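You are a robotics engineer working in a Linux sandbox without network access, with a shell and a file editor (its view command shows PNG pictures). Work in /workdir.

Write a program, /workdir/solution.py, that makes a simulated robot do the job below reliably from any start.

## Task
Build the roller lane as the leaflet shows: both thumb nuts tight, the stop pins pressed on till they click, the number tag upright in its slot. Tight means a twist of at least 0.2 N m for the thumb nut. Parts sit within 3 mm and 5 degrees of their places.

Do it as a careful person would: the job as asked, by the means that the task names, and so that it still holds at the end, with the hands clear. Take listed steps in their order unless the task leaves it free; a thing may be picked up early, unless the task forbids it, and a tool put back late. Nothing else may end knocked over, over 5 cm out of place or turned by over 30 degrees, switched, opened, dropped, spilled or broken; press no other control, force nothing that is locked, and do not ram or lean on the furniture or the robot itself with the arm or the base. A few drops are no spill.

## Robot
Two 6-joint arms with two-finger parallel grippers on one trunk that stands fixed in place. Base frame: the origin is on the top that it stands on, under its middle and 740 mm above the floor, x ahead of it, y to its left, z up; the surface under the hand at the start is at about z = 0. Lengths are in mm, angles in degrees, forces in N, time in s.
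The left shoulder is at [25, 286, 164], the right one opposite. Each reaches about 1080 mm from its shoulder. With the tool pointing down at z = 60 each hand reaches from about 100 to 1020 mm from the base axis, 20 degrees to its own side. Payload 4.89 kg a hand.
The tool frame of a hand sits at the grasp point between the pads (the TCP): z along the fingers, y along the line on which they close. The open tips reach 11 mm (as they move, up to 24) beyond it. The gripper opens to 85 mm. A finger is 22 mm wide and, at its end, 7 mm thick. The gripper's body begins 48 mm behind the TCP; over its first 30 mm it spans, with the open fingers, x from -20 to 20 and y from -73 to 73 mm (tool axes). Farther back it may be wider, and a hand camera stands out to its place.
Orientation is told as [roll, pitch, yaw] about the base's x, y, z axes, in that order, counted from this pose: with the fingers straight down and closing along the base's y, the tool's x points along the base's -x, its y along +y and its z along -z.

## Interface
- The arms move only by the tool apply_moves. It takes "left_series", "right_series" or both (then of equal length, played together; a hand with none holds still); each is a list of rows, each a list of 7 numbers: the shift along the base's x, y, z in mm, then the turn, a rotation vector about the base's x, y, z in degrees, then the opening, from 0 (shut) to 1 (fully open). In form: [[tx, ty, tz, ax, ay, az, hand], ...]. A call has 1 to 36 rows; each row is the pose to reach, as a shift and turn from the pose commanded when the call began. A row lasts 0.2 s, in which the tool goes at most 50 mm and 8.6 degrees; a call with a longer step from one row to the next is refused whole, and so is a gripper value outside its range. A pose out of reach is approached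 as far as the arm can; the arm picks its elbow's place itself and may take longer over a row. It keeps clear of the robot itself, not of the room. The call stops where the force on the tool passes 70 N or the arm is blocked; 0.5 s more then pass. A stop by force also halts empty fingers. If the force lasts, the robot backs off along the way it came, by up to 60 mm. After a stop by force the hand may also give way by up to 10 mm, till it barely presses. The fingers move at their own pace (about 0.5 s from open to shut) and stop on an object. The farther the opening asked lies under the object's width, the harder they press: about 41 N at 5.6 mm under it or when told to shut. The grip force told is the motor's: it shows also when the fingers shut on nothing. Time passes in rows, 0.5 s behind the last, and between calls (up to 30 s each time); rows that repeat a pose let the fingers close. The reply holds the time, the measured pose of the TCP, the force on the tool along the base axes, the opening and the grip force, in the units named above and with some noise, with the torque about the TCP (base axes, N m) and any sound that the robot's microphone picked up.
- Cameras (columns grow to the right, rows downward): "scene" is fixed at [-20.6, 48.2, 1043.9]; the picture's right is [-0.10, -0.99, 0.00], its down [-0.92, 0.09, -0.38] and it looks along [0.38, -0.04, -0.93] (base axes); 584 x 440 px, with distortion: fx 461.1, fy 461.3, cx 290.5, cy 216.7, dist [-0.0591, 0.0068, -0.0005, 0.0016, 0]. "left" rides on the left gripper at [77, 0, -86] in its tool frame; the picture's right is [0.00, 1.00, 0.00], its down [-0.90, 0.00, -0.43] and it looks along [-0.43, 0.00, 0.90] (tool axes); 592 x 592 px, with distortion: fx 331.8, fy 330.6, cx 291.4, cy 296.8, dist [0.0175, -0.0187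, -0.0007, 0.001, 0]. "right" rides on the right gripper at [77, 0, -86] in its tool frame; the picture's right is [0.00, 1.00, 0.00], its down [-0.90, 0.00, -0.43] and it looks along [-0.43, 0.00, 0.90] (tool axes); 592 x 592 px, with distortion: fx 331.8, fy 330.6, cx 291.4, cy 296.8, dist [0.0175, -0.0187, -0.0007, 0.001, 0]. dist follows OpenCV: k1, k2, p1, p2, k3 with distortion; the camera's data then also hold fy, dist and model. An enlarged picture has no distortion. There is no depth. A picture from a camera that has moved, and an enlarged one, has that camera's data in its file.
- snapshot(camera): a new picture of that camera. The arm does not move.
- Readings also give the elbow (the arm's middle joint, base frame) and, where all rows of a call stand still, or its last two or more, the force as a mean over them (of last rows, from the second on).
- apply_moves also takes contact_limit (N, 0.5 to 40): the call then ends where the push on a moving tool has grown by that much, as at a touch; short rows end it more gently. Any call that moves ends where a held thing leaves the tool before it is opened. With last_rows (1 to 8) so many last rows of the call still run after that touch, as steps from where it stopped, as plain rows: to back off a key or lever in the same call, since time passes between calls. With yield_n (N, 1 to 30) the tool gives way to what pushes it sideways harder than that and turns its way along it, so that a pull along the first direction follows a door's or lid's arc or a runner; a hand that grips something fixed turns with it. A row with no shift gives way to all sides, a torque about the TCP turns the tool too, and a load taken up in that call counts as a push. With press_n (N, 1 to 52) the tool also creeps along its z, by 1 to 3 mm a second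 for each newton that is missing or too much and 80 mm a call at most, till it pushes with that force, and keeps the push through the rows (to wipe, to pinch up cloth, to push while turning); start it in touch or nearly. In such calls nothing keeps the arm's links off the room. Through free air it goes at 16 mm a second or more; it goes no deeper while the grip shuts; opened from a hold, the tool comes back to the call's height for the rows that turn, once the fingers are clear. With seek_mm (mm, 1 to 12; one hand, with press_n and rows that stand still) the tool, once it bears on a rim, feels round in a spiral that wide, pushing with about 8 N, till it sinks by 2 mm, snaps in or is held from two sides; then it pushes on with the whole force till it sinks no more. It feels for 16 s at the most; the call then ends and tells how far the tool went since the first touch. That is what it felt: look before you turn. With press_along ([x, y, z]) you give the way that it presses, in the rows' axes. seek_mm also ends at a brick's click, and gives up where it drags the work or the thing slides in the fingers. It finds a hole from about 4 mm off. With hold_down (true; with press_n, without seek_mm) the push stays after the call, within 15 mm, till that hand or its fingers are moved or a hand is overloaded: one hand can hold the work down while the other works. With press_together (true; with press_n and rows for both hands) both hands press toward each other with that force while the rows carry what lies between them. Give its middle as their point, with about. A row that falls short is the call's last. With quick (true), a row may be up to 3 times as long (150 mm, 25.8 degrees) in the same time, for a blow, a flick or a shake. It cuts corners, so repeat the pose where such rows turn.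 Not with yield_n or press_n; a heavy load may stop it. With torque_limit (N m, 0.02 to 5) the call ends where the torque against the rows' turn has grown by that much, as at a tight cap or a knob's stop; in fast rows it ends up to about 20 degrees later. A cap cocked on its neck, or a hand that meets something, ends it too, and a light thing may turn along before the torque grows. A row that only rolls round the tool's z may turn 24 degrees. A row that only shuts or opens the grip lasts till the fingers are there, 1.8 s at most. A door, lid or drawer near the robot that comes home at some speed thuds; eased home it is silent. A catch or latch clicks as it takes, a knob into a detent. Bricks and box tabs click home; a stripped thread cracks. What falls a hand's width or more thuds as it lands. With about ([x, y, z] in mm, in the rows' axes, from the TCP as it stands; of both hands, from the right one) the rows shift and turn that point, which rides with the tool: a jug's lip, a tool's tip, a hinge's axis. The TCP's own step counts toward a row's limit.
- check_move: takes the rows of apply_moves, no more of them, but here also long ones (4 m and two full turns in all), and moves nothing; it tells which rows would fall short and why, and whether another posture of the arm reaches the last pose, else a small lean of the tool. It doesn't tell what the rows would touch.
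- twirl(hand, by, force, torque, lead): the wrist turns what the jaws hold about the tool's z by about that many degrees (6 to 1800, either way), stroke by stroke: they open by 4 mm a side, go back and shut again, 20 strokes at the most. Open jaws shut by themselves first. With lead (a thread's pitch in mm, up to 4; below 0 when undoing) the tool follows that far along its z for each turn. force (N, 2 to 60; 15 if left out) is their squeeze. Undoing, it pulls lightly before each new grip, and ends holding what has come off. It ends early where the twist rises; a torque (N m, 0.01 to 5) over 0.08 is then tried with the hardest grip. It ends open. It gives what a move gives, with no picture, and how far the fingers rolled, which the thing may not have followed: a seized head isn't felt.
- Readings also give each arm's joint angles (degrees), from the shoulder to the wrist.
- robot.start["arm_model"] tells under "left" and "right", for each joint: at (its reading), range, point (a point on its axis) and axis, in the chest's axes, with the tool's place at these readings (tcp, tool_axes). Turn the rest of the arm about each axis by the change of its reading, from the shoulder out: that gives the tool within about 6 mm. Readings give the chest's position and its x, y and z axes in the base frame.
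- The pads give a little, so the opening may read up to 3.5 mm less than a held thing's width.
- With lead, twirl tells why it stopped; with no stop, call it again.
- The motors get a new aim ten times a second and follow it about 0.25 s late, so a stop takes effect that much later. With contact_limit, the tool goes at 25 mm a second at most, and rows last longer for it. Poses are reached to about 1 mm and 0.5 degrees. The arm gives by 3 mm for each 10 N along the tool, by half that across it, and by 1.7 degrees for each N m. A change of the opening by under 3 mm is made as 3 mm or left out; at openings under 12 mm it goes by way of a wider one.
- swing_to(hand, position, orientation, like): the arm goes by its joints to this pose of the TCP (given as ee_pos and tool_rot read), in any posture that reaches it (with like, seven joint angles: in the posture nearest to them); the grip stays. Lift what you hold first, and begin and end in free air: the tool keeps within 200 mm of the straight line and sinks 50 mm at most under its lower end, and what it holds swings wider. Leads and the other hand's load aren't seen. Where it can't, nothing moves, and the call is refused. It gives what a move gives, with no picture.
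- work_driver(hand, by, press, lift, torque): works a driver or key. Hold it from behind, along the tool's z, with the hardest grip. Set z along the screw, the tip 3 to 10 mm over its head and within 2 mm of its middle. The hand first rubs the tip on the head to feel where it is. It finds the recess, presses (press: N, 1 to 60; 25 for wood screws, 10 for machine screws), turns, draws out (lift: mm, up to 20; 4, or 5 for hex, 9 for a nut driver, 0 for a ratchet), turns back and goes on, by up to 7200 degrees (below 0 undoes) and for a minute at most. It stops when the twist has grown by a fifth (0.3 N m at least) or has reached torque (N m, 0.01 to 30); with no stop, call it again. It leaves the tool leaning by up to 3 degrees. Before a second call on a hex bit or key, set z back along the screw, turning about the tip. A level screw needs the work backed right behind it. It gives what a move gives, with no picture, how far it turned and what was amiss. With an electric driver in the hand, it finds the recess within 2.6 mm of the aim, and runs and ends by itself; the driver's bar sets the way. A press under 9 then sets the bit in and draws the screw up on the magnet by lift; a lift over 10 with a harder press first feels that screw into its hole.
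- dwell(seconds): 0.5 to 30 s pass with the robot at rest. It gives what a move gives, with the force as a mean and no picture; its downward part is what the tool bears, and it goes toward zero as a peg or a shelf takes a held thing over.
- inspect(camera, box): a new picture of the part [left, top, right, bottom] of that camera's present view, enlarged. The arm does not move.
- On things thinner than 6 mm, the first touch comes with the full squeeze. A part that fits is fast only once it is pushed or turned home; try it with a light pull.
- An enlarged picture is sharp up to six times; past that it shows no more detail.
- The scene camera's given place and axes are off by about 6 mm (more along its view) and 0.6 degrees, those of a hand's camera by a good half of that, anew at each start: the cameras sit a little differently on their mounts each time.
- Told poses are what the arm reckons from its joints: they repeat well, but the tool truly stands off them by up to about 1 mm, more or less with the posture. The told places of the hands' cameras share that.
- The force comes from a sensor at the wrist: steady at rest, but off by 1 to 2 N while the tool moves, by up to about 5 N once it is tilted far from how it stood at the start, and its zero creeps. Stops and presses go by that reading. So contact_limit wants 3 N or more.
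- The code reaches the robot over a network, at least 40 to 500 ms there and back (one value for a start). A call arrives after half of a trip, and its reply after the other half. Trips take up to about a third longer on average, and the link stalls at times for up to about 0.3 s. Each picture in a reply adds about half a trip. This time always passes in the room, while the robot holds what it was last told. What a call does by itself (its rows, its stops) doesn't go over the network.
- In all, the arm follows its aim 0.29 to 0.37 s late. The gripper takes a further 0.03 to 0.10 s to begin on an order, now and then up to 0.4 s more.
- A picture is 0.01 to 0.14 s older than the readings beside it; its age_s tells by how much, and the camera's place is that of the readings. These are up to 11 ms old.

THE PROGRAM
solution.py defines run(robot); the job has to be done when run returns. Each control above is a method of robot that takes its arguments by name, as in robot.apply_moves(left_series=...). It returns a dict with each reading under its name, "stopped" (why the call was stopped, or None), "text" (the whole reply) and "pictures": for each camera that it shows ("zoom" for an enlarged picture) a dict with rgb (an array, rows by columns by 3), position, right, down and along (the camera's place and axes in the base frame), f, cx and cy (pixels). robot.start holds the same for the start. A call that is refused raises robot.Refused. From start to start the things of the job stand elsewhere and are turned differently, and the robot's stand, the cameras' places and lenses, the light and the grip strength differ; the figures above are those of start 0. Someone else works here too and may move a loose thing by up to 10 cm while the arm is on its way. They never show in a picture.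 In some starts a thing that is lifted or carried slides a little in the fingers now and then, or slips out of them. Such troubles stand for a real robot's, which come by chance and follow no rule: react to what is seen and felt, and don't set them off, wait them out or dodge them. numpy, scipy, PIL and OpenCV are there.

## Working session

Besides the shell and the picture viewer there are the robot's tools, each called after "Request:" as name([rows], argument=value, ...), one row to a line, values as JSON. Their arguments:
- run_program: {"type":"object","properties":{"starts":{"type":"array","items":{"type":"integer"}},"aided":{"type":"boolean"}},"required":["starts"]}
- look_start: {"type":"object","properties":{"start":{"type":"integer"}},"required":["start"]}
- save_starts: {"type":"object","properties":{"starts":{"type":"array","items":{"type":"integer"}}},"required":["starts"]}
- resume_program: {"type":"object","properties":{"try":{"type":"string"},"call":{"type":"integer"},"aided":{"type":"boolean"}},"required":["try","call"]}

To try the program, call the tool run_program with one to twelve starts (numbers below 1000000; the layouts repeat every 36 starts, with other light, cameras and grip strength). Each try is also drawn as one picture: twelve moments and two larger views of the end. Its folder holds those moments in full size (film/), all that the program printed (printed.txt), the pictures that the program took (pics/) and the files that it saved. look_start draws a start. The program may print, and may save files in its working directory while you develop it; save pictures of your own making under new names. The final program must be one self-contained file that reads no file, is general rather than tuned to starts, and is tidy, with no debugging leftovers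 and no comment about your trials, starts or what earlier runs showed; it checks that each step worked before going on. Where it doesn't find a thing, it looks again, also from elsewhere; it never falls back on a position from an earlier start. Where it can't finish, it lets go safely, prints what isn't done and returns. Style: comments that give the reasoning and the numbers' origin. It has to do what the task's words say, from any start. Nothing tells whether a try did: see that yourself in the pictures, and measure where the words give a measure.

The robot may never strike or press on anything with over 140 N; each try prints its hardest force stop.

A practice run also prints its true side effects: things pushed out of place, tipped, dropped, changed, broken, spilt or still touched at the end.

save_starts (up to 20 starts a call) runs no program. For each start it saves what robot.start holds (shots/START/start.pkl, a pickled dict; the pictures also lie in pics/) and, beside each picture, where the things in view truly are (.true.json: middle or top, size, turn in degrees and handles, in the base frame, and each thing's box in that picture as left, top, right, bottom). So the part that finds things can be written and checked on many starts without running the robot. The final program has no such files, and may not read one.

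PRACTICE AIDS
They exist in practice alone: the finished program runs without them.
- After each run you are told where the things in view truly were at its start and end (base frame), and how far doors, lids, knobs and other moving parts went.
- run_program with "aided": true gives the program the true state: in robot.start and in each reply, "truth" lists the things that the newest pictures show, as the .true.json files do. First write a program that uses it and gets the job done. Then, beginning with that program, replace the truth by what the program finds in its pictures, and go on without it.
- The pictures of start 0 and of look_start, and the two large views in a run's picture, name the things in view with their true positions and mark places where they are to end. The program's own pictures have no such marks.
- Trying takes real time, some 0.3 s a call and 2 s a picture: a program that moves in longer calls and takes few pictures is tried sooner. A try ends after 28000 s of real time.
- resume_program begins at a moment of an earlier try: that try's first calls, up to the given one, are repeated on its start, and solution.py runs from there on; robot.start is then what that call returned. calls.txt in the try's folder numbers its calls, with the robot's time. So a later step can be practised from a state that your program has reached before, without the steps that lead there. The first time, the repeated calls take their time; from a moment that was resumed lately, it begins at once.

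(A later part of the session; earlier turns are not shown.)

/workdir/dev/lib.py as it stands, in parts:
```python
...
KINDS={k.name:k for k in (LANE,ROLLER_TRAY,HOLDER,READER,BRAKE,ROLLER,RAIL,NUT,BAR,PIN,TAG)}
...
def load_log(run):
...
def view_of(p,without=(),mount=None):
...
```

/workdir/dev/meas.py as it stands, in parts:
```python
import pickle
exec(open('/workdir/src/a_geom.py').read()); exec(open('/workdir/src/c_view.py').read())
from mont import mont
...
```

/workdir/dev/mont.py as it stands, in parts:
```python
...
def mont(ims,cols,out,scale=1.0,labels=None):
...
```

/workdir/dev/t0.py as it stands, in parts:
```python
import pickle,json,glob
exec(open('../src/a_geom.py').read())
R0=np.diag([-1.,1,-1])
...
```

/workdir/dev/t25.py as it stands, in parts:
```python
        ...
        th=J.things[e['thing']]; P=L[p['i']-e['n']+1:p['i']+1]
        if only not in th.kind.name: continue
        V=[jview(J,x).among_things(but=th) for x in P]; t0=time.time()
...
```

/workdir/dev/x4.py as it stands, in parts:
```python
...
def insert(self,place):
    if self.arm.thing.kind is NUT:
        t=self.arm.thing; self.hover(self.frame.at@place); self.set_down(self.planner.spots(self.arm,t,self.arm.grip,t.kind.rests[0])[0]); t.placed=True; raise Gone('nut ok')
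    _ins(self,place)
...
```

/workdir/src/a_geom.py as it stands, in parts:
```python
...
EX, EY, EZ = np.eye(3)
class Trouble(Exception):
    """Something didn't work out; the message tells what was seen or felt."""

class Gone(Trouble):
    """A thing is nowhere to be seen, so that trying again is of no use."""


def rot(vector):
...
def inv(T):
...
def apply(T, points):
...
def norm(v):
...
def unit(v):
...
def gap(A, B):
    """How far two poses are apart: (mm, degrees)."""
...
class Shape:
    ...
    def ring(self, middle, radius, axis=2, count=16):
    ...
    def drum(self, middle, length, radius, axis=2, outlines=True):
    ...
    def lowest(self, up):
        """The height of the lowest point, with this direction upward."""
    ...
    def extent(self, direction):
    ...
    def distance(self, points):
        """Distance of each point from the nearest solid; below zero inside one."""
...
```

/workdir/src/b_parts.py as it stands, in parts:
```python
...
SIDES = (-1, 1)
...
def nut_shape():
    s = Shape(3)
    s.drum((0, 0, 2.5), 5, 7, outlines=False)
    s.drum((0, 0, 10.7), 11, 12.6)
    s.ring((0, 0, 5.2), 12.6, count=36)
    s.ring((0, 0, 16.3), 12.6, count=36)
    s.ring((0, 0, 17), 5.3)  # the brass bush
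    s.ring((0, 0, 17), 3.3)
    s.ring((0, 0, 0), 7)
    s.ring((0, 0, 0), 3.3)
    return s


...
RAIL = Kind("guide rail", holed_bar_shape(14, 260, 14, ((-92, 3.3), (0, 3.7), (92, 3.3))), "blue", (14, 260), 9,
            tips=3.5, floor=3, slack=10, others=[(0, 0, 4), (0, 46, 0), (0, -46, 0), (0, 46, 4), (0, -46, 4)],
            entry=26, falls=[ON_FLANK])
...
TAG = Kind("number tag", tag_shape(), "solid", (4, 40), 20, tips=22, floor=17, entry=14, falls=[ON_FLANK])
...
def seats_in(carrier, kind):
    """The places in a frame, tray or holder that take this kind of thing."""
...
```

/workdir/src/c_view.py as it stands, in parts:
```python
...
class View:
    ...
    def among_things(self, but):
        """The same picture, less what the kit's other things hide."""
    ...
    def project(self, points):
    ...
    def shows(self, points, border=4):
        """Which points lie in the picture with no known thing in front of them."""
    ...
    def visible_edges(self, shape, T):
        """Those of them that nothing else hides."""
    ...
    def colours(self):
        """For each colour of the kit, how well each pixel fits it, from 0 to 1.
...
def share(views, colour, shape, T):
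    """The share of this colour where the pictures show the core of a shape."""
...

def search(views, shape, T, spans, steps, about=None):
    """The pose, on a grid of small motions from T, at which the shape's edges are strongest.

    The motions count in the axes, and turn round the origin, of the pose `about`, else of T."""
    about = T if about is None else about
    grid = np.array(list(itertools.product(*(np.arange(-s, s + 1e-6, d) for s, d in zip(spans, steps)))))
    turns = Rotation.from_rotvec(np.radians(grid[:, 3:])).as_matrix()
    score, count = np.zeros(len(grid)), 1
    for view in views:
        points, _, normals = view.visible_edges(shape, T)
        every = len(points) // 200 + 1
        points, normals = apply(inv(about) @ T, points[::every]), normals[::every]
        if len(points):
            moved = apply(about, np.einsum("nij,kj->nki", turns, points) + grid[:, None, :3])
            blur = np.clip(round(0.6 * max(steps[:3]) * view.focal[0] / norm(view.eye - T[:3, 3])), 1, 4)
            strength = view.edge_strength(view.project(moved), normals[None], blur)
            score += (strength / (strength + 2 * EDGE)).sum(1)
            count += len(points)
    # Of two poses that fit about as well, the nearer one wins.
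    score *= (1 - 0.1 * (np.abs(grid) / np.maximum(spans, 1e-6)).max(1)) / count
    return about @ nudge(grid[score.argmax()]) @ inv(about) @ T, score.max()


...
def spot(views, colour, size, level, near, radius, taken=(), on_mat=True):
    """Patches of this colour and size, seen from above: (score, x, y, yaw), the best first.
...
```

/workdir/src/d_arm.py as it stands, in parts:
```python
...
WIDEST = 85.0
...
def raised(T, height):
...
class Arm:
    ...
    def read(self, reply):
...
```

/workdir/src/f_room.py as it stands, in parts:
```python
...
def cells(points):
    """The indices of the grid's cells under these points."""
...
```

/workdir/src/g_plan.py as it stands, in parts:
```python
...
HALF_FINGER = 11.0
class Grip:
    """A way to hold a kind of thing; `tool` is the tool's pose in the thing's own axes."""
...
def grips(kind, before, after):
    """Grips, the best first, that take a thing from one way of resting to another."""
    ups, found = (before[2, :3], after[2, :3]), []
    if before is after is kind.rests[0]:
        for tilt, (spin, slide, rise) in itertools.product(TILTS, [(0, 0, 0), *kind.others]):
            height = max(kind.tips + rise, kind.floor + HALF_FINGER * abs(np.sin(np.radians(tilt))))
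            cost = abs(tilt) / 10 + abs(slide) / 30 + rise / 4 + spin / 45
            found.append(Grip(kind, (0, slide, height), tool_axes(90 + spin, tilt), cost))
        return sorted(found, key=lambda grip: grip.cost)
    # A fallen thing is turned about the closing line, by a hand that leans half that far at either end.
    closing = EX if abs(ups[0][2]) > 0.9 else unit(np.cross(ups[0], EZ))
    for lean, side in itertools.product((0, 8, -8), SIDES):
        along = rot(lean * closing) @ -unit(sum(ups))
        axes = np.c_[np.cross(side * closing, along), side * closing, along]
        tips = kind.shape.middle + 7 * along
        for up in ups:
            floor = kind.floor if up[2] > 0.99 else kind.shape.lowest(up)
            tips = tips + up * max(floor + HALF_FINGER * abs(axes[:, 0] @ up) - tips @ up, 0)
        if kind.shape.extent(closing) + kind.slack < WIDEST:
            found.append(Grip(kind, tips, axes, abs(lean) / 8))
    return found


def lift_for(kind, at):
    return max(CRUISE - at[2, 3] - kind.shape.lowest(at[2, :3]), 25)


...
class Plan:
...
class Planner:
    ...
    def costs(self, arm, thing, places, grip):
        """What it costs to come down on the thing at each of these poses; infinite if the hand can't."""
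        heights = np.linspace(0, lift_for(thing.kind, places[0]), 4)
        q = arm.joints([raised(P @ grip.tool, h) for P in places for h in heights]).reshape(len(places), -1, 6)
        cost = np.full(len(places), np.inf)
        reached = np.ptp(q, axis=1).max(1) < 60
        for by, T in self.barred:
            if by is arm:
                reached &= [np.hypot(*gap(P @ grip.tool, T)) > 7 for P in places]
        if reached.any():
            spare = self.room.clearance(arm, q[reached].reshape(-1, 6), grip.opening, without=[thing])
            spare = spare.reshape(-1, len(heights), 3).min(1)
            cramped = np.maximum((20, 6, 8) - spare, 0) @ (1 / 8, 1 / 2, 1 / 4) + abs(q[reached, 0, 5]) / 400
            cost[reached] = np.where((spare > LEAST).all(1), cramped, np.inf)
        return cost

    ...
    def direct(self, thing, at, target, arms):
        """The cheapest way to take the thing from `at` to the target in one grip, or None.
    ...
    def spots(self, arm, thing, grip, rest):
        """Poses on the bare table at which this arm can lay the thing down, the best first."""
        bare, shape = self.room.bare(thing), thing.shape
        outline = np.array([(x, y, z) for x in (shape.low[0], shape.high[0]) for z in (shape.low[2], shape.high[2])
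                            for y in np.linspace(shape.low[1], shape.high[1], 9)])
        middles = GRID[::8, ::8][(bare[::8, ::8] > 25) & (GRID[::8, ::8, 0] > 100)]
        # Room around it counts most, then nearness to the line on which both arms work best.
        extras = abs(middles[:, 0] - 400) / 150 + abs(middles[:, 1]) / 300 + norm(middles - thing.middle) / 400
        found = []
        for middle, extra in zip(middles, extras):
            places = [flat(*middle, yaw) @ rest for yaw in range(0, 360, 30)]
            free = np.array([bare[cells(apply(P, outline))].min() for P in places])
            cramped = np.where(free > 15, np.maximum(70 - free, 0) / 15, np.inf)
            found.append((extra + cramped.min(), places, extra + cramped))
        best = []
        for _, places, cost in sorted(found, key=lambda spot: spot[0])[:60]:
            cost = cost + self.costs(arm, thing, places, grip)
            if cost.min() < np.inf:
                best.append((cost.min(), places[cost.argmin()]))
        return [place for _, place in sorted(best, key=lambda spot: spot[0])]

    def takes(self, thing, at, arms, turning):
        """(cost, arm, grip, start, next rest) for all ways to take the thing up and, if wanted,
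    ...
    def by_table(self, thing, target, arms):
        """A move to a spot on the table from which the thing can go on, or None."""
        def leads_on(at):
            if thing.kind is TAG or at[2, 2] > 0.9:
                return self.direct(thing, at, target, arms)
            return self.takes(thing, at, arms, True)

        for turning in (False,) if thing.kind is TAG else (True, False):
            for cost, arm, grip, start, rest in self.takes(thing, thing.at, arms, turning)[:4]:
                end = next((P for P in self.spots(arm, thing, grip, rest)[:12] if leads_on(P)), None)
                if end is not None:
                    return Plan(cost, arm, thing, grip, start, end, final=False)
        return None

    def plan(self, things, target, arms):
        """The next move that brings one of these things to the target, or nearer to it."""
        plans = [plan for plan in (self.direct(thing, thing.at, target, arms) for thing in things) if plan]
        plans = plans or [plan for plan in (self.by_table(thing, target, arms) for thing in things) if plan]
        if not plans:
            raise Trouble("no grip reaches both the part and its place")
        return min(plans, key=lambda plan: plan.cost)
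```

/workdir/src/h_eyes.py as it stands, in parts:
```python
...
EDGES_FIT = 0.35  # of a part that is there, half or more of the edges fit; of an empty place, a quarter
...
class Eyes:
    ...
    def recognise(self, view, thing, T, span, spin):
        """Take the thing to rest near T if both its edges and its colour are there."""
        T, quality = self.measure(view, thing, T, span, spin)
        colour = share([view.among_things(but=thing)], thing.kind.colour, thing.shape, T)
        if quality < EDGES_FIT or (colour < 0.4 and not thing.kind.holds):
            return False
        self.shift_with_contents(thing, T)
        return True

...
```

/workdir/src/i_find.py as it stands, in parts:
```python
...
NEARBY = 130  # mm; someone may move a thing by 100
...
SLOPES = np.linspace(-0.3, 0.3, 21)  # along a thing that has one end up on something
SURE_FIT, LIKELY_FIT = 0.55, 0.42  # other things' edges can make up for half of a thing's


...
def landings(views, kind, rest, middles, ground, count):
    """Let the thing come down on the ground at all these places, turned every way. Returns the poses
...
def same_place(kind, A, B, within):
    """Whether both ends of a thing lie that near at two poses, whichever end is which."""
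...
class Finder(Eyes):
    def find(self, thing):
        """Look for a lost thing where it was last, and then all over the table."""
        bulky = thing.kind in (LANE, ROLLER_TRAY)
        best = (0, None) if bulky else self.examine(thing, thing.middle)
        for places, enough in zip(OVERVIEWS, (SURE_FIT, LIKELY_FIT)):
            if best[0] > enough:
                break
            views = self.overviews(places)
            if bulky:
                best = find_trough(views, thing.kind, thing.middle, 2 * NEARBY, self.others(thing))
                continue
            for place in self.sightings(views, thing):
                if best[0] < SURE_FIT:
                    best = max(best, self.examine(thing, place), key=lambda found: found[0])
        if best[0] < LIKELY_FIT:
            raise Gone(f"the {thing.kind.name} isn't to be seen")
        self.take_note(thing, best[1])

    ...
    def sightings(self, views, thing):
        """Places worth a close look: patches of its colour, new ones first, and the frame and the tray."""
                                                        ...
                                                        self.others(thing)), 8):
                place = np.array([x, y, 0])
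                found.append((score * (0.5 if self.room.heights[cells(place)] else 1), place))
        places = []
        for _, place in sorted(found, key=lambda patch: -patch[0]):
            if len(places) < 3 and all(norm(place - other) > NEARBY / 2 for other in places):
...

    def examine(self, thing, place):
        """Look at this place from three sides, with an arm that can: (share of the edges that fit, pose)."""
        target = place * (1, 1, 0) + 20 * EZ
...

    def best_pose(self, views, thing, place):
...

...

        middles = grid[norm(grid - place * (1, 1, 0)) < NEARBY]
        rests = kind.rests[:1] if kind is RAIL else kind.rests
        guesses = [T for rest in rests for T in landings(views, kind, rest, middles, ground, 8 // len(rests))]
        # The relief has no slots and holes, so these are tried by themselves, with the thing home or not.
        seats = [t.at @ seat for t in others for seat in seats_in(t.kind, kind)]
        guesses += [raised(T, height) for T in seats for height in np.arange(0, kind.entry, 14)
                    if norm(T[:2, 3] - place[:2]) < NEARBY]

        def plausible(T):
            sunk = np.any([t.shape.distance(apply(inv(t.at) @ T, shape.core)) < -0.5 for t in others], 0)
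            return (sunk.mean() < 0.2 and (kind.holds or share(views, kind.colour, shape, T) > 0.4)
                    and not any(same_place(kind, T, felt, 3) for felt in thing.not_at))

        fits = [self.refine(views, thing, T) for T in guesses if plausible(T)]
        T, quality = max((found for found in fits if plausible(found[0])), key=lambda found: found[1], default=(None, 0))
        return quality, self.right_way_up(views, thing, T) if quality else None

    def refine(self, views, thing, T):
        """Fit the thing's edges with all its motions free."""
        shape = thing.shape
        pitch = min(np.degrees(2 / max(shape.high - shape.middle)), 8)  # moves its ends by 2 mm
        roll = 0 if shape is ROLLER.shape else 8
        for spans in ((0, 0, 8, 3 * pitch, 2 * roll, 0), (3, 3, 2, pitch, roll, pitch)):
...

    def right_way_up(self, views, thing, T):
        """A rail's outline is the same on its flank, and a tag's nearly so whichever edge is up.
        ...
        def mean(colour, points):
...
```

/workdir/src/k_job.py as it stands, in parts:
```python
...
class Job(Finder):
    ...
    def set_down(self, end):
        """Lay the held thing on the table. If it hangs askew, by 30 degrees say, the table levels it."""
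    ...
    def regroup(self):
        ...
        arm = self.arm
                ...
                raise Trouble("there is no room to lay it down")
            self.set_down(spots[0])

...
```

```bash
cd /workdir; for s in 1 4 7; do echo == $s; grep "DROP\|EXAM\|TROUBLE\|TABLE\|SHORT\|LEANT\|STOP call" runs/029_start$s/notes.txt | grep -v "sank\|TROUBLE dropped\|nut ok" | sed 's/^ *\[[0-9]* [0-9]*s\]//; s/cpu [0-9]*//; s/choose ===== //; s/TROUBLE no grip.*/NOGRIP/; s/thumb //; s/stop //; s/number //;s/\.0\([],]\)/\1/g' | uniq | grep -v DROP| cut -c1-150; done
```

```text
== 1
 EXAM #15 nut q 0.63 [553.9 246.8   9.1] [-0.03 -0.02 -1.  ]  ([554, 246, 9], 180, -83.0)
 EXAM #19 nut q 0.65 [180.6 -70.6   9.5] [-0.02  0.07 -1.  ]  ([181, -71, 9], 180, -162.0)
 nut right cost 1.88 tilt 45  TABLE [160.  -40.   12.6]
 nut left cost 1.87 tilt 45  TABLE [160. -40.   0.]
 EXAM #30 nut q 0.61 [111.1 -71.5  13. ] [ 0.14  0.03 -0.99]  ([109, -74, 9], 180, -39.0)
 nut left cost 0.05 tilt 38  TABLE [160.  -80.   12.6]
 nut left cost 3.0 tilt 45  TABLE [520.  320.   12.6]
 nut right cost 3.37 tilt 45  TABLE [160. -80.   0.]
 nut right cost 6.81 tilt 37  TABLE [520. 320.   0.]
 pick TROUBLE the fingers didn't get down beside it
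 EXAM #39 nut q 0.54 [518.9 311.6  14.4] [-0.    1.    0.03]  ([519, 311, 13], 90, 150.0)
 EXAM #49 nut q 0.54 [519.1 311.8  14.4] [0.01 1.   0.02]  ([519, 311, 13], 90, 150.0)
 EXAM #52 nut q 0.29 [567.5 650.9  13.2] [ 0.01  0.98 -0.2 ]  ([519, 311, 13], 90, 150.0)
 EXAM #55 nut q 0.42 [567.2 670.   13.1] [ 0.01  0.99 -0.12]  ([519, 311, 13], 90, 150.0)
 EXAM #58 nut q 0.29 [ 262.5 -302.3   41.8] [ 0.14  0.99 -0.04]  ([519, 311, 13], 90, 150.0)
 EXAM #61 nut q 0.27 [390.3 105.7  15.6] [-0.15  0.89  0.44]  ([519, 311, 13], 90, 150.0)
 EXAM #64 nut q 0.34 [ 320.7 -225.2   23.2] [-0.25  0.78  0.57]  ([519, 311, 13], 90, 150.0)
 nut left cost 0.14 tilt 0  TABLE [520.  320.   12.6]
 nut right cost 3.46 tilt 45  TABLE [520. 320.   0.]
 EXAM #70 nut q 0.63 [514.5 337.9  11.8] [-0.22  0.54  0.81]  ([515, 337, 11], 37, -72.0)
 nut left cost 0.15 tilt 21  TABLE [520. 320.   0.]
 EXAM #80 pin q 0.69 [83.3 17.8  8.1] [-0.04  1.   -0.01]  ([84, 17, 8], 88, 0.0)
 EXAM #84 pin q 0.57 [276.1 455.    8.4] [0.11 0.99 0.03]  ([276, 454, 8], 88, -115.0)
 pin right cost 7.16 tilt 8  TABLE [400. 240.   8.]
 pick TROUBLE the fingers didn't get down beside it
 EXAM #88 pin q 0.69 [276.  455.1   7.6] [-0.02  1.    0.06]  ([276, 454, 8], 89, -115.0)
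 pin right cost 7.63 tilt 8  TABLE [400. 280.   8.]
 pick TROUBLE the fingers didn't get down beside it
 EXAM #92 pin q 0.73 [275.6 455.2   7.4] [-0.06  1.    0.06]  ([276, 454, 8], 89, -115.0)
 pin left cost 11.17 tilt 8  TABLE [400. 240.   8.]
 pick TROUBLE the fingers didn't get down beside it
 EXAM #96 pin q 0.71 [275.3 455.6   8.2] [-0.07  1.    0.05]  ([276, 454, 8], 89, -115.0)
 pin left cost 9.89 tilt 8  TABLE [400. 240.   8.]
 pick TROUBLE the fingers didn't get down beside it
 EXAM #100 pin q 0.74 [275.2 455.6   8.4] [-0.09  0.99  0.05]  ([276, 454, 8], 89, -115.0)
 choose NOGRIP
 EXAM #104 tag q 0.8 [340.8 314.3   2.5] [-1.    0.04  0.01]  ([341, 313, 2], 90, -126.0)
 choose NOGRIP
== 4
 EXAM #15 nut q 0.71 [522.4 122.7  10. ] [-0.01  0.04 -1.  ]  ([523, 123, 9], 180, 153.0)
 EXAM #19 nut q 0.75 [223.  101.3   9.5] [-0.1  -0.06 -0.99]  ([224, 101, 9], 180, 27.0)
 nut right cost 1.83 tilt 45  TABLE [360.  -40.   12.6]
 nut right cost 1.88 tilt 45  TABLE [480.  120.   12.6]
 nut right cost 1.9 tilt 45  TABLE [320. -40.   0.]
 EXAM #26 nut q 0.29 [  31.  -218.1   22. ] [-0.29 -0.22  0.93]  ([21, -221, 16], 180, 15.0)
 EXAM #36 nut q 0.4 [ 672.3 -777.6   11.1] [-0.    1.   -0.02]  ([21, -221, 16], 180, 15.0)
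 EXAM #39 nut q 0.29 [ 676.2 -778.8   -1.7] [-0.42  0.9  -0.12]  ([21, -221, 16], 180, 15.0)
 EXAM #42 nut q 0.36 [ 337.8 -537.6   30. ] [0.   1.   0.04]  ([21, -221, 16], 180, 15.0)
 EXAM #45 nut q 0.07 [ 133.8 -307.1    5.3] [ 0.13  0.98 -0.15]  ([21, -221, 16], 180, 15.0)
 EXAM #48 nut q 0.74 [  20.9 -221.5   16.1] [-0.   -0.01 -1.  ]  ([21, -221, 16], 180, 15.0)
 nut right cost 1.36 tilt 45  TABLE [320.  -40.   12.6]
 nut right cost 1.9 tilt 45  TABLE [320. -40.   0.]
 nut right cost 2.14 tilt 45  TABLE [480. 120.   0.]
 EXAM #62 nut q 0.44 [471.5 116.9  12.8] [ 0.01  1.   -0.02]  ([473, 117, 13], 90, -55.0)
 EXAM #72 nut q 0.36 [386.4  72.3  57.4] [ 0.26  0.95 -0.19]  ([473, 117, 13], 90, -55.0)
 EXAM #75 nut q 0.46 [ 738.9 -743.4   11.8] [ 0.15  0.94 -0.31]  ([473, 117, 13], 90, -55.0)
 EXAM #78 nut q 0.42 [ 358.8 -547.1   31.1] [0.01 1.   0.03]  ([473, 117, 13], 90, -55.0)
 EXAM #81 nut q 0.25 [ 242.2 -309.3   31.2] [0.28 0.9  0.34]  ([473, 117, 13], 90, -55.0)
 EXAM #84 nut q 0  ([473, 117, 13], 90, -55.0)
 choose NOGRIP
 EXAM #91 pin q 0.75 [269.5 106.8   9.5] [ 0.07  1.   -0.04]  ([270, 107, 8], 89, 101.0)
 EXAM #95 pin q 0.63 [ 235.4 -209.4   14.7] [-0.    1.   -0.01]  ([236, -209, 15], 90, 88.0)
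 pin right cost 2.1 tilt 45  TABLE [320. 160.   0.]
 EXAM #100 pin q 0.67 [289.9  49.2   8.8] [0.06 1.   0.01]  ([290, 49, 8], 89, 171.0)
 pin right cost 2.08 tilt 45  TABLE [320. 160.   0.]
   SHORT call 497 right rows 4 gap [12.1  0.3] q [  8.  -26.4 145.2 118.4  90.1  -2.2] goal q [  8.21 -27.35 143.4  115.56  90.32  -1.79] 
 choose NOGRIP
 EXAM #108 tag q 0.77 [291.7  41.1   1.9] [-1.    0.02  0.03]  ([292, 41, 2], 90, 106.0)
 pick TROUBLE the fingers shut to 0 mm
 EXAM #112 tag q 0.71 [302.8 137.8   2.9] [-0.99  0.11 -0.01]  ([303, 138, 2], 90, 107.0)
 EXAM #116 tag q 0.76 [305.1 146.9   2.6] [-1.    0.02 -0.01]  ([306, 147, 2], 90, 123.0)
 EXAM #122 tag q 0.77 [ 318.8 -288.9   34.4] [-0.07 -0.02  1.  ]  ([318, -289, 34], 0, 70.0)
== 7
 EXAM #15 nut q 0.73 [300.7 115.   16.9] [-0.19  0.52  0.83]  ([300, 114, 18], 37, -125.0)
 EXAM #19 nut q 0.63 [120.3  93.3   8.8] [-0.   -0.04 -1.  ]  ([121, 93, 9], 180, 55.0)
 nut right cost 1.84 tilt 45  TABLE [160.   40.   12.6]
 nut right cost 1.91 tilt 45  TABLE [160.   0.   0.]
 EXAM #25 nut q 0.7 [93.8 33.5  8.8] [ 0.03  0.01 -1.  ]  ([94, 33, 9], 180, 162.0)
 nut right cost 1.86 tilt 45  TABLE [160.   40.   12.6]
 nut right cost 1.91 tilt 45  TABLE [160.   0.   0.]
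 locate TROUBLE the nut isn't where it was
 pick TROUBLE the nut isn't where it was
 EXAM #30 nut q 0.46 [172.3  58.5  11. ] [ 0.16  0.98 -0.1 ]  ([177, 59, 13], 90, -150.0)
 EXAM #40 nut q 0.37 [292.7 117.   35.1] [ 0.06 -0.01 -1.  ]  ([177, 59, 13], 90, -150.0)
 EXAM #43 nut q 0.28 [104.2 366.   12.5] [0.28 0.94 0.21]  ([177, 59, 13], 90, -150.0)
 EXAM #46 nut q 0.44 [132.1 415.9  13. ] [-0.    1.    0.05]  ([177, 59, 13], 90, -150.0)
 EXAM #49 nut q 0.39 [ 369.8 -324.1   46.5] [ 0.14  0.99 -0.07]  ([177, 59, 13], 90, -150.0)
 EXAM #52 nut q 0.34 [306.7 118.4  36.6] [-0.03  1.    0.01]  ([177, 59, 13], 90, -150.0)
 EXAM #55 nut q 0.34 [303.4 105.1  31.2] [-0.16 -0.31 -0.94]  ([177, 59, 13], 90, -150.0)
 nut right cost 0.09 tilt 0  TABLE [ 440.  -160.    12.6]
 pick TROUBLE the fingers shut to 17 mm
 EXAM #59 nut q 0.54 [175.6  59.6  14.7] [ 0.    1.   -0.01]  ([176, 59, 13], 90, -153.0)
 EXAM #69 nut q 0.37 [175.3  63.5  13. ] [0.17 0.38 0.91]  ([176, 59, 13], 90, -153.0)
 EXAM #77 nut q 0  ([176, 59, 13], 90, -153.0)
 EXAM #80 nut q 0.38 [112.1 370.9  16.8] [-0.15  0.96 -0.24]  ([176, 59, 13], 90, -153.0)
 EXAM #83 nut q 0.28 [ 293.6 -324.8   22.9] [-0.02  1.   -0.09]  ([176, 59, 13], 90, -153.0)
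 EXAM #86 nut q 0.31 [306.7 114.7  32.1] [-0.32  0.1   0.94]  ([176, 59, 13], 90, -153.0)
 EXAM #89 nut q 0.35 [302.3 110.   24.1] [0.12 0.48 0.87]  ([176, 59, 13], 90, -153.0)
 nut left cost 2.29 tilt 13  TABLE [ 480. -200.    0.]
 EXAM #94 nut q 0.62 [ 422.5 -180.    10.9] [ 0.06  0.06 -1.  ]  ([421, -180, 9], 180, 18.0)
 nut left cost 1.87 tilt 45  TABLE [ 440.  -160.    12.6]
 nut left cost 3.17 tilt 45  TABLE [ 480. -200.    0.]
 nut right cost 3.41 tilt 45  TABLE [160.   0.   0.]
 EXAM #108 pin q 0.62 [262.  292.6   7.9] [-0.06  1.   -0.05]  ([262, 292, 8], 89, -103.0)
 EXAM #112 pin q 0.64 [463.7 556.6   8.7] [0.09 0.99 0.05]  ([463, 557, 8], 89, -80.0)
 pin left cost 5.73 tilt 0  TABLE [400. 400.   8.]
 pick TROUBLE the fingers didn't get down beside it
 EXAM #116 pin q 0.65 [463.4 557.1   8.5] [-0.07  0.99  0.08]  ([463, 557, 8], 89, -80.0)
 pin left cost 6.04 tilt 0  TABLE [400. 400.   8.]
 pick TROUBLE the fingers didn't get down beside it
 EXAM #120 pin q 0.64 [463.3 556.9   8.5] [-0.06  1.    0.07]  ([463, 557, 8], 89, -80.0)
 pin left cost 7.0 tilt 8  TABLE [400. 400.   8.]
 pick TROUBLE the fingers didn't get down beside it
 EXAM #124 pin q 0.64 [463.4 557.    8.4] [-0.07  1.    0.07]  ([463, 557, 8], 89, -80.0)
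 pin left cost 7.02 tilt 8  TABLE [400. 400.   8.]
 pick TROUBLE the fingers didn't get down beside it
 EXAM #128 pin q 0.66 [463.4 556.9   8.3] [-0.05  1.    0.07]  ([463, 557, 8], 89, -80.0)
 pin left cost 7.31 tilt 8  TABLE [400. 400.   8.]
 pick TROUBLE the fingers didn't get down beside it
 EXAM #132 pin q 0.65 [463.4 556.8   8.5] [-0.06  0.99  0.08]  ([463, 557, 8], 89, -80.0)
 pin left cost 7.32 tilt 8  TABLE [400. 400.   8.]
 pick TROUBLE the fingers didn't get down beside it
 EXAM #136 pin q 0.67 [463.7 557.    8.4] [-0.07  1.    0.04]  ([463, 557, 8], 89, -80.0)
 choose NOGRIP
 EXAM #140 tag q 0.61 [392.6 384.2  17.3] [ 0.01 -0.01  1.  ]  ([391, 384, 18], 0, 30.0)
 EXAM #144 tag q 0.78 [325.3 310.    2.3] [-1.   -0.01 -0.03]  ([324, 310, 2], 90, 16.0)
 tag left cost 2.07 tilt 0  TABLE [400. 400.   2.]
 EXAM #151 tag q 0.46 [308.8 354.2  16.6] [ 0.39  0.05 -0.92]  ([323, 261, 34], 0, 0.0)
 EXAM #161 tag q 0.54 [447.6 749.1  12.4] [-0.97  0.26  0.01]  ([323, 261, 34], 0, 0.0)
 EXAM #164 tag q 0.52 [335.9 478.   15.5] [-0.99 -0.02 -0.16]  ([323, 261, 34], 0, 0.0)
 EXAM #167 tag q 0.31 [ -81.7 -393.3    2.1] [-0.95  0.3  -0.05]  ([323, 261, 34], 0, 0.0)
 EXAM #170 tag q 0.38 [ 373.  -284.8   25.1] [-0.94  0.3   0.14]  ([323, 261, 34], 0, 0.0)
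 EXAM #173 tag q 0.74 [325.2 261.7  34.1] [-0.04  0.01  1.  ]  ([323, 261, 34], 0, 0.0)
```

```bash
cd /workdir; cat > dev/ov3.py <<'E'
# ov3.py "[(run,last idx),..]" halfsize_mm scale : crops of the examined views around the truth/found pose, with overlay
exec(open('/workdir/dev/lib.py').read())
ims=[];lab=[];H=float(sys.argv[2]); S=int(sys.argv[3])
for run,i in eval(sys.argv[1]):
    L=load_log(run); p=L[i]; e=p['exam']; k=KINDS[p['things'][e['thing']][0]]; P=L[i-e['n']+1:i+1]
    tr=[t for x in P for t in (x['truth'] or []) if t['name']==k.name]
    c=np.array(min(tr,key=lambda t:norm(t['centre']-e['place']))['centre']) if tr else e['place']
    for x in P:
        v=view_of(x); u=v.project(c); r=H*v.focal[0]/norm(v.eye-c); sc=S/2/r
        M=np.array([[sc,0,S/2-sc*u[0]],[0,sc,S/2-sc*u[1]]]); im=cv2.warpAffine(x['rgb'],M,(S,S),flags=cv2.INTER_CUBIC)
        im=(np.clip(im/np.percentile(im,99.5),0,1)**0.7*255).astype(np.uint8)
        if e['T'] is not None and len(sys.argv)<5:
            for w in v.visible_edges(k.shape,e['T'])[1]: cv2.circle(im,tuple(int(a) for a in ((M@np.r_[w,1])*16).round()),14,(255,0,255),-1,cv2.LINE_8,4)
        ims.append(im); lab.append(f"{run[-2:]}#{x['i']}")
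mont(ims,6,'/workdir/tmp/m0.png',1,lab)
E
python3 dev/ov3.py "[('029_start7',30),('029_start7',59),('029_start4',62),('029_start1',39),('029_start7',151),('029_start7',112),('029_start1',84),('029_start1',104)]" 32 256
```

```text
(no output)
```

View /workdir/tmp/m0.png

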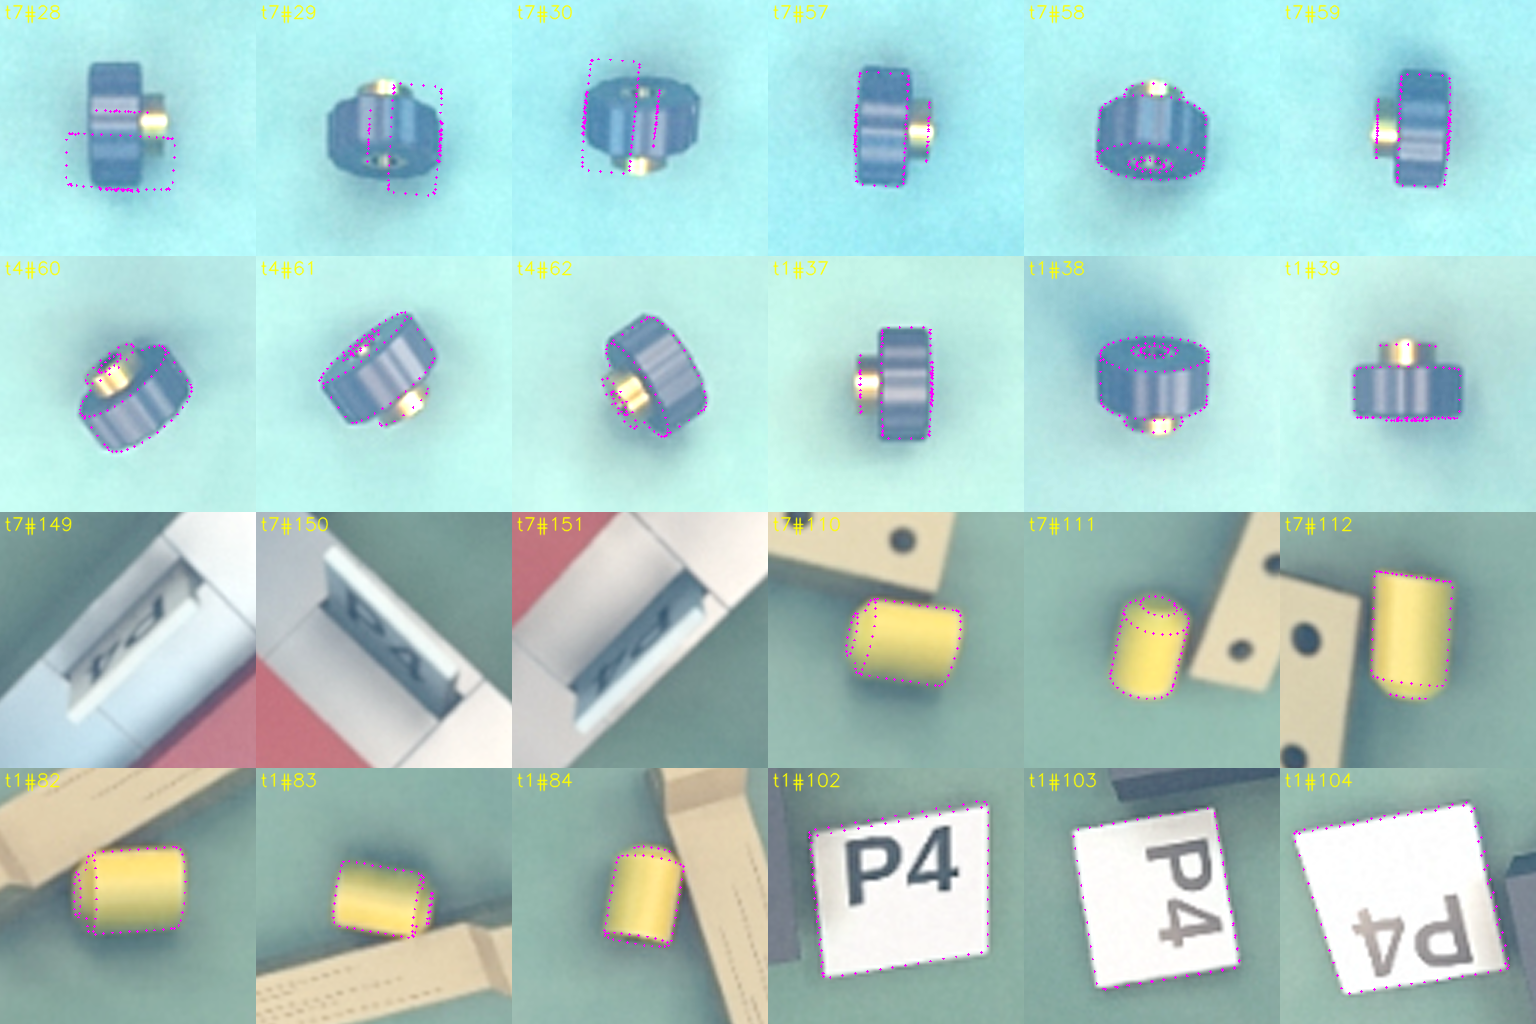

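```bash
cd /workdir; python3 - <<'E'
def sub(f,a,b,n=1):
    s=open(f).read(); assert s.count(a)>=1,(f,a); assert n!=1 or s.count(a)==1,(f,a,s.count(a)); open(f,'w').write(s.replace(a,b))
sub('src/c_view.py','''def search(views,''','''def coloured(views, kind, T):
    """Whether the colour is right, where it tells anything: a holder shows its contents, and a
    standing tag's faces take on the colour of the mat."""
    return kind.holds or kind is TAG or share(views, kind.colour, kind.shape, T) > 0.4


def contrast(views, colour, shape, T):
    """How much more of this colour the pictures show within a shape's outline than just around it."""
    found = []
    for view in views:
        if view.shows(apply(T, shape.core)).mean() > 0.3:
            outline = cv2.convexHull(view.project(apply(T, shape.points)).round().astype(np.int32))
            inside = cv2.fillConvexPoly(np.zeros(view.rgb.shape[:2], np.uint8), outline, 1)
            around = cv2.dilate(inside, None, iterations=8) - cv2.dilate(inside, None, iterations=2)
            found.append(cv2.mean(view.colours()[colour], inside)[0] - cv2.mean(view.colours()[colour], around)[0])
    return sum(found) / max(len(found), 2)


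def search(views,''')
sub('src/h_eyes.py','''        colour = share([view.among_things(but=thing)], thing.kind.colour, thing.shape, T)
        if quality < EDGES_FIT or (colour < 0.4 and not thing.kind.holds):''','''        if quality < EDGES_FIT or not coloured([view.among_things(but=thing)], thing.kind, T):''')
sub('src/b_parts.py','s.drum((0, 0, 2.5), 5, 7, outlines=False)','s.drum((0, 0, 2.5), 5, 6.8)')
sub('src/b_parts.py','s.ring((0, 0, 0), 7)','s.ring((0, 0, 0), 6.8)')
f='src/i_find.py'
s=open(f).read(); i=s.index("        rests = kind.rests[:1]"); j=s.index("    def refine(")
s=s[:i]+'''        rests = kind.rests[:1] if kind is RAIL else kind.rests
        guesses = [T for rest in rests for T in landings(views, kind, rest, middles, ground, 4 + 4 // len(rests))]
        # The relief has no slots and holes, so these are tried by themselves, with the thing home or not.
        seats = [t.at @ seat for t in others for seat in seats_in(t.kind, kind)]
        guesses += [raised(T, height) for T in seats for height in np.arange(0, kind.entry, 14)
                    if norm(T[:2, 3] - place[:2]) < NEARBY]

        def plausible(T):
            sunk = np.any([t.shape.distance(apply(inv(t.at) @ T, shape.core)) < -0.5 for t in others], 0)
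            return (sunk.mean() < 0.2 and coloured(views, kind, T)
                    and not any(same_place(kind, T, felt, 3) for felt in thing.not_at))

        best = (0, None)
        for T, quality in (self.refine(views, thing, T) for T in guesses if plausible(T)):
            seated = any(same_place(kind, T, seat, 3) for seat in seats)
            merit = quality + 0.3 * max(contrast(views, kind.colour, shape, T), 0.5 * seated)
            if merit > best[0] and plausible(T):
                best = merit, T
        return (best[0], self.right_way_up(views, thing, best[1])) if best[0] else best

'''+s[j:]
open(f,'w').write(s)
sub(f,"SURE_FIT, LIKELY_FIT = 0.55, 0.42  # other things' edges can make up for half of a thing's\n",
"""# A pose's merit is the share of the edges that fit, and up to 0.3 more if the colour ends at the
# outline or the pose is one of the thing's seats. Other things' edges and colours can give 0.5.
SURE, LIKELY = 0.62, 0.5
""")
sub(f,'SURE_FIT','SURE',2); sub(f,'LIKELY_FIT','LIKELY',2)
sub(f,'(share of the edges that fit, pose)','(merit, pose)',2)
sub(f,'''                    best = max(best, self.examine(thing, place), key=lambda found: found[0])
''','''                    merit, T = self.examine(thing, place)
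                    if merit > best[0] + 0.05:
                        best = merit, T
''')
sub(f,'''                place = np.array([x, y, 0])
                found.append((score * (0.5 if self.room.heights[cells(place)] else 1), place))
''','''                place = np.array([x, y, 0])
                if self.room.table[cells(place)]:
                    found.append((score * (0.5 if self.room.heights[cells(place)] else 1), place))
''')
f='src/g_plan.py'
s=open(f).read(); i=s.index("    # A fallen thing is turned"); j=s.index("def lift_for")
s=s[:i]+'''    # A fallen thing is turned about the closing line, by a hand that leans half that far at either
    # end. If it is only to be moved, as when it has rolled up to something, more grips will do.
    across = EX if abs(ups[0][2]) > 0.9 else unit(np.cross(ups[0], EZ))
    ways = itertools.product((across, np.cross(ups[0], across)), (0, 6, -6)) if before is after else [(across, 0)]
    for (closing, slide), lean, side in itertools.product(ways, (0, 8, -8, 20, -20, 35, -35), SIDES):
        along = rot(lean * closing) @ -unit(sum(ups))
        axes = np.c_[np.cross(side * closing, along), side * closing, along]
        tips = kind.shape.middle + 7 * along + slide * np.cross(ups[0], closing)
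        for up in ups:
            floor = kind.floor if up[2] > 0.99 else kind.shape.lowest(up)
            tips = tips + up * max(floor + HALF_FINGER * abs(axes[:, 0] @ up) - tips @ up, 0)
        if kind.shape.extent(closing) + kind.slack < WIDEST and max(along @ up for up in ups) < -0.3:
            found.append(Grip(kind, tips, axes, abs(lean) / 10 + abs(slide) / 10))
    return sorted(found, key=lambda grip: grip.cost)


'''+s[j:]
i=s.index('        """A move to a spot on the table from'); j=s.index("    def plan(")
s=s[:i]+'''        """A move to a spot on the table from which the thing can go on, or None."""
        def onward(at):
            if thing.kind is TAG or at[2, 2] > 0.9:
                plan = self.direct(thing, at, target, arms)
                return plan.cost if plan else np.inf
            return min((way[0] for way in self.takes(thing, at, arms, True)), default=np.inf)

        ways = [(way[0] + 4 * (not turning), *way[1:]) for turning in (False, True)[:1 if thing.kind is TAG else 2]
                for way in self.takes(thing, thing.at, arms, turning)[:3]]
        for cost, arm, grip, start, rest in sorted(ways, key=lambda way: way[0]):
            ends = [(here + onward(end), end) for here, end in self.spots(arm, thing, grip, rest)[:8]]
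            total, end = min(ends, key=lambda spot: spot[0], default=(np.inf, None))
            if total < np.inf:
                return Plan(cost, arm, thing, grip, start, end, final=False)
        return None

'''+s[j:]
open(f,'w').write(s)
sub(f,'''        return [place for _, place in sorted(best, key=lambda spot: spot[0])]''','''        return sorted(best, key=lambda spot: spot[0])''')
sub(f,'''"""Poses on the bare table at which''','''"""(cost, pose) on the bare table at which''')
sub(f,'gap(P @ grip.tool, T)) > 7','gap(P @ grip.tool, T)) > 5')
sub(f,'raise Trouble("no grip reaches both the part and its place")','raise Gone(f"no grip reaches both the {things[0].kind.name} and its place")')
sub('src/k_job.py','self.set_down(spots[0])','self.set_down(spots[0][1])')
sub('dev/x4.py','t.kind.rests[0])[0])','t.kind.rests[0])[0][1])')
sub('src/a_geom.py','''class Gone(Trouble):
    """A thing is nowhere to be seen, so that trying again is of no use."""''','''class Hopeless(Trouble):
    """Trying again is of no use."""''')
E
sed -i 's/\bGone\b/Hopeless/g' src/*.py dev/x*.py
sed -i "s/        if only not in th.kind.name: continue/        if only not in th.kind.name or p['i']>int(os.environ.get('MAXI',999)): continue/" dev/t25.py
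(python3 dev/t25.py "029_start7" > tmp/a.txt &  python3 dev/t25.py "029_start[14]" > tmp/b.txt; wait; cat tmp/a.txt tmp/b.txt | sed 's/^029_start//; s/thumb //; s/stop //; s/number //; s/ up \[.*\] err/ err/; s/\[(\([0-9]*\),.*)\]/t\1/; s/\[.*\]//' | awk '{printf "%s;  ", $0} NR%3==0{print ""}')
```

```text
7 15 nut q 1.00  err 1.5 t37 8s ;  7 19 nut q 0.83  err 1.2 t180 9s ;  7 25 nut q 0.93  err 1.1 t180 9s ;  
7 30 nut q 0.75  err 0.7 t90 7s ;  7 40 nut q 0.66  err 130.2 t90 9s ;  7 43 nut q 0.51  err 308.9 t90 8s ;  
7 46 nut q 0.46  err 359.8 t90 8s ;  7 49 nut q 0.59  err 401.0 t90 13s ;  7 52 nut q 0.53  err 144.6 t90 11s ;  
7 55 nut q 0.59  err 141.6 t90 11s ;  7 59 nut q 0.78  err 0.8 t90 9s ;  7 69 nut q 0.64  err 132.2 t90 9s ;  
7 77 nut q 0.17  err 796.8 t90 2s ;  7 80 nut q 0.36  err 316.9 t90 7s ;  7 83 nut q 0.49  err 390.7 t90 12s ;  
7 86 nut q 0.53  err 142.3 t90 8s ;  7 89 nut q 0.63  err 136.8 t90 8s ;  7 94 nut q 0.83  err 1.7 t180 6s ;  
7 108 pin q 0.83  err 0.6 t89 4s ;  7 112 pin q 0.91  err 0.9 t89 3s ;  7 116 pin q 0.90  err 2.6 t89 3s ;  
7 120 pin q 0.90  err 0.3 t89 3s ;  7 124 pin q 0.90  err 0.5 t89 4s ;  7 128 pin q 0.91  err 0.4 t89 4s ;  
7 132 pin q 0.90  err 0.4 t89 4s ;  7 136 pin q 0.91  err 0.7 t89 3s ;  7 140 tag q 0.84  err 1.4 t0 6s ;  
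7 144 tag q 1.03  err 1.3 t90 7s ;  7 151 tag q 0.43  err 97.0 t0 6s ;  7 161 tag q 0.71  err 505.0 t0 6s ;  
7 164 tag q 0.72  err 218.1 t0 6s ;  7 167 tag q 0.38  err 769.1 t0 8s ;  7 170 tag q 0.39  err 553.0 t0 8s ;  
7 173 tag q 0.89  err 2.3 t0 7s ;  1 15 nut q 0.85  err 1.2 t180 9s ;  1 19 nut q 0.88  err 2.5 t180 11s ;  
1 30 nut q 0.79  err 5.1 t180 8s ;  1 39 nut q 0.79  err 0.7 t90 8s ;  1 49 nut q 0.78  err 0.9 t90 8s ;  
1 52 nut q 0.38  err 377.9 t90 10s ;  1 55 nut q 0.46  err 361.0 t90 10s ;  1 58 nut q 0.45  err 665.4 t90 14s ;  
1 61 nut q 0.41  err 248.6 t90 11s ;  1 64 nut q 0.49  err 566.7 t90 13s ;  1 70 nut q 0.90  err 1.1 t37 10s ;  
1 80 pin q 0.96  err 1.1 t88 4s ;  1 84 pin q 0.83  err 0.9 t88 4s ;  1 88 pin q 0.94  err 1.1 t89 4s ;  
1 92 pin q 0.97  err 1.2 t89 4s ;  1 96 pin q 0.96  err 1.7 t89 4s ;  1 100 pin q 1.00  err 1.8 t89 3s ;  
1 104 tag q 1.05  err 1.3 t90 5s ;  4 15 nut q 0.92  err 1.1 t180 6s ;  4 19 nut q 0.89  err 1.4 t180 7s ;  
4 26 nut q 0.48  err 12.6 t180 8s ;  4 36 nut q 0.51  err 856.7 t180 12s ;  4 39 nut q 0.36  err 836.5 t180 13s ;  
4 42 nut q 0.53  err 476.3 t180 10s ;  4 45 nut q 0.32  err 163.3 t180 4s ;  4 48 nut q 0.92  err 0.5 t180 7s ;  
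4 62 nut q 0.70  err 1.6 t90 9s ;  4 72 nut q 0.56  err 3.2 t90 9s ;  4 75 nut q 0.52  err 900.5 t90 11s ;  
4 78 nut q 0.58  err 759.3 t90 9s ;  4 81 nut q 0.35  err 485.8 t90 5s ;  4 84 nut q 0.36  err 506.0 t90 4s ;  
4 91 pin q 0.98  err 0.5 t89 3s ;  4 95 pin q 0.81  err 0.8 t90 3s ;  4 100 pin q 0.90  err 0.3 t89 3s ;  
4 108 tag q 1.06  err 0.4 t90 5s ;  4 112 tag q 0.99  err 0.3 t90 5s ;  4 116 tag q 1.06  err 0.9 t90 5s ;  
4 122 tag q 0.93  err 0.9 t0 6s ;  
```

```bash
cd /workdir && ls && cat build.sh && wc -l src/*.py && ls dev runs 2>/dev/null | head -80
```

```text
build.sh
dev
pics
runs
shots
solution.py
src
start0
tmp
#!/bin/sh
cd /workdir
if [ "$1" = final ]; then cat src/[a-y]_*.py > solution.py; else cat src/[a-y]_*.py dev/tail.py dev/hooks.py $2 > solution.py; fi
python3 -m py_compile solution.py && rm -rf __pycache__
   213 src/a_geom.py
   193 src/b_parts.py
   288 src/c_view.py
   223 src/d_arm.py
   164 src/f_room.py
   182 src/g_plan.py
   251 src/h_eyes.py
   201 src/i_find.py
   280 src/k_job.py
  1995 total
dev:
an4.py
base0.py
dims.pkl
dims2.py
e1.py
e10.py
e2.py
e3.py
e4.py
e5.py
e6.py
e7.py
e8.py
e9.py
fitdims.py
geo.py
hooks.py
kin0.py
lib.py
meas.py
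mont.py
nt.sh
ov.py
ov2.py
ov3.py
t0.py
t1.py
t10.py
t11.py
t12.py
t13.py
t14.py
t15.py
t16.py
t17.py
t18.py
t19.py
t2.py
t20.py
t21.py
t22.py
t23.py
t24.py
t25.py
t3.py
t4.py
t5.py
t6.py
t7.py
t8.py
t9.py
tail.py
x1.py
x2.py
x3.py
x4.py

runs:
003_start0
004_start0
005_start0
006_start0
007_start0
008_start0
009_start0
009_start1
010_start0
010_start7
011_start7
012_start0
012_start1
012_start11
012_start16
012_start18
012_start2
012_start3
012_start32
012_start4
012_start5
```

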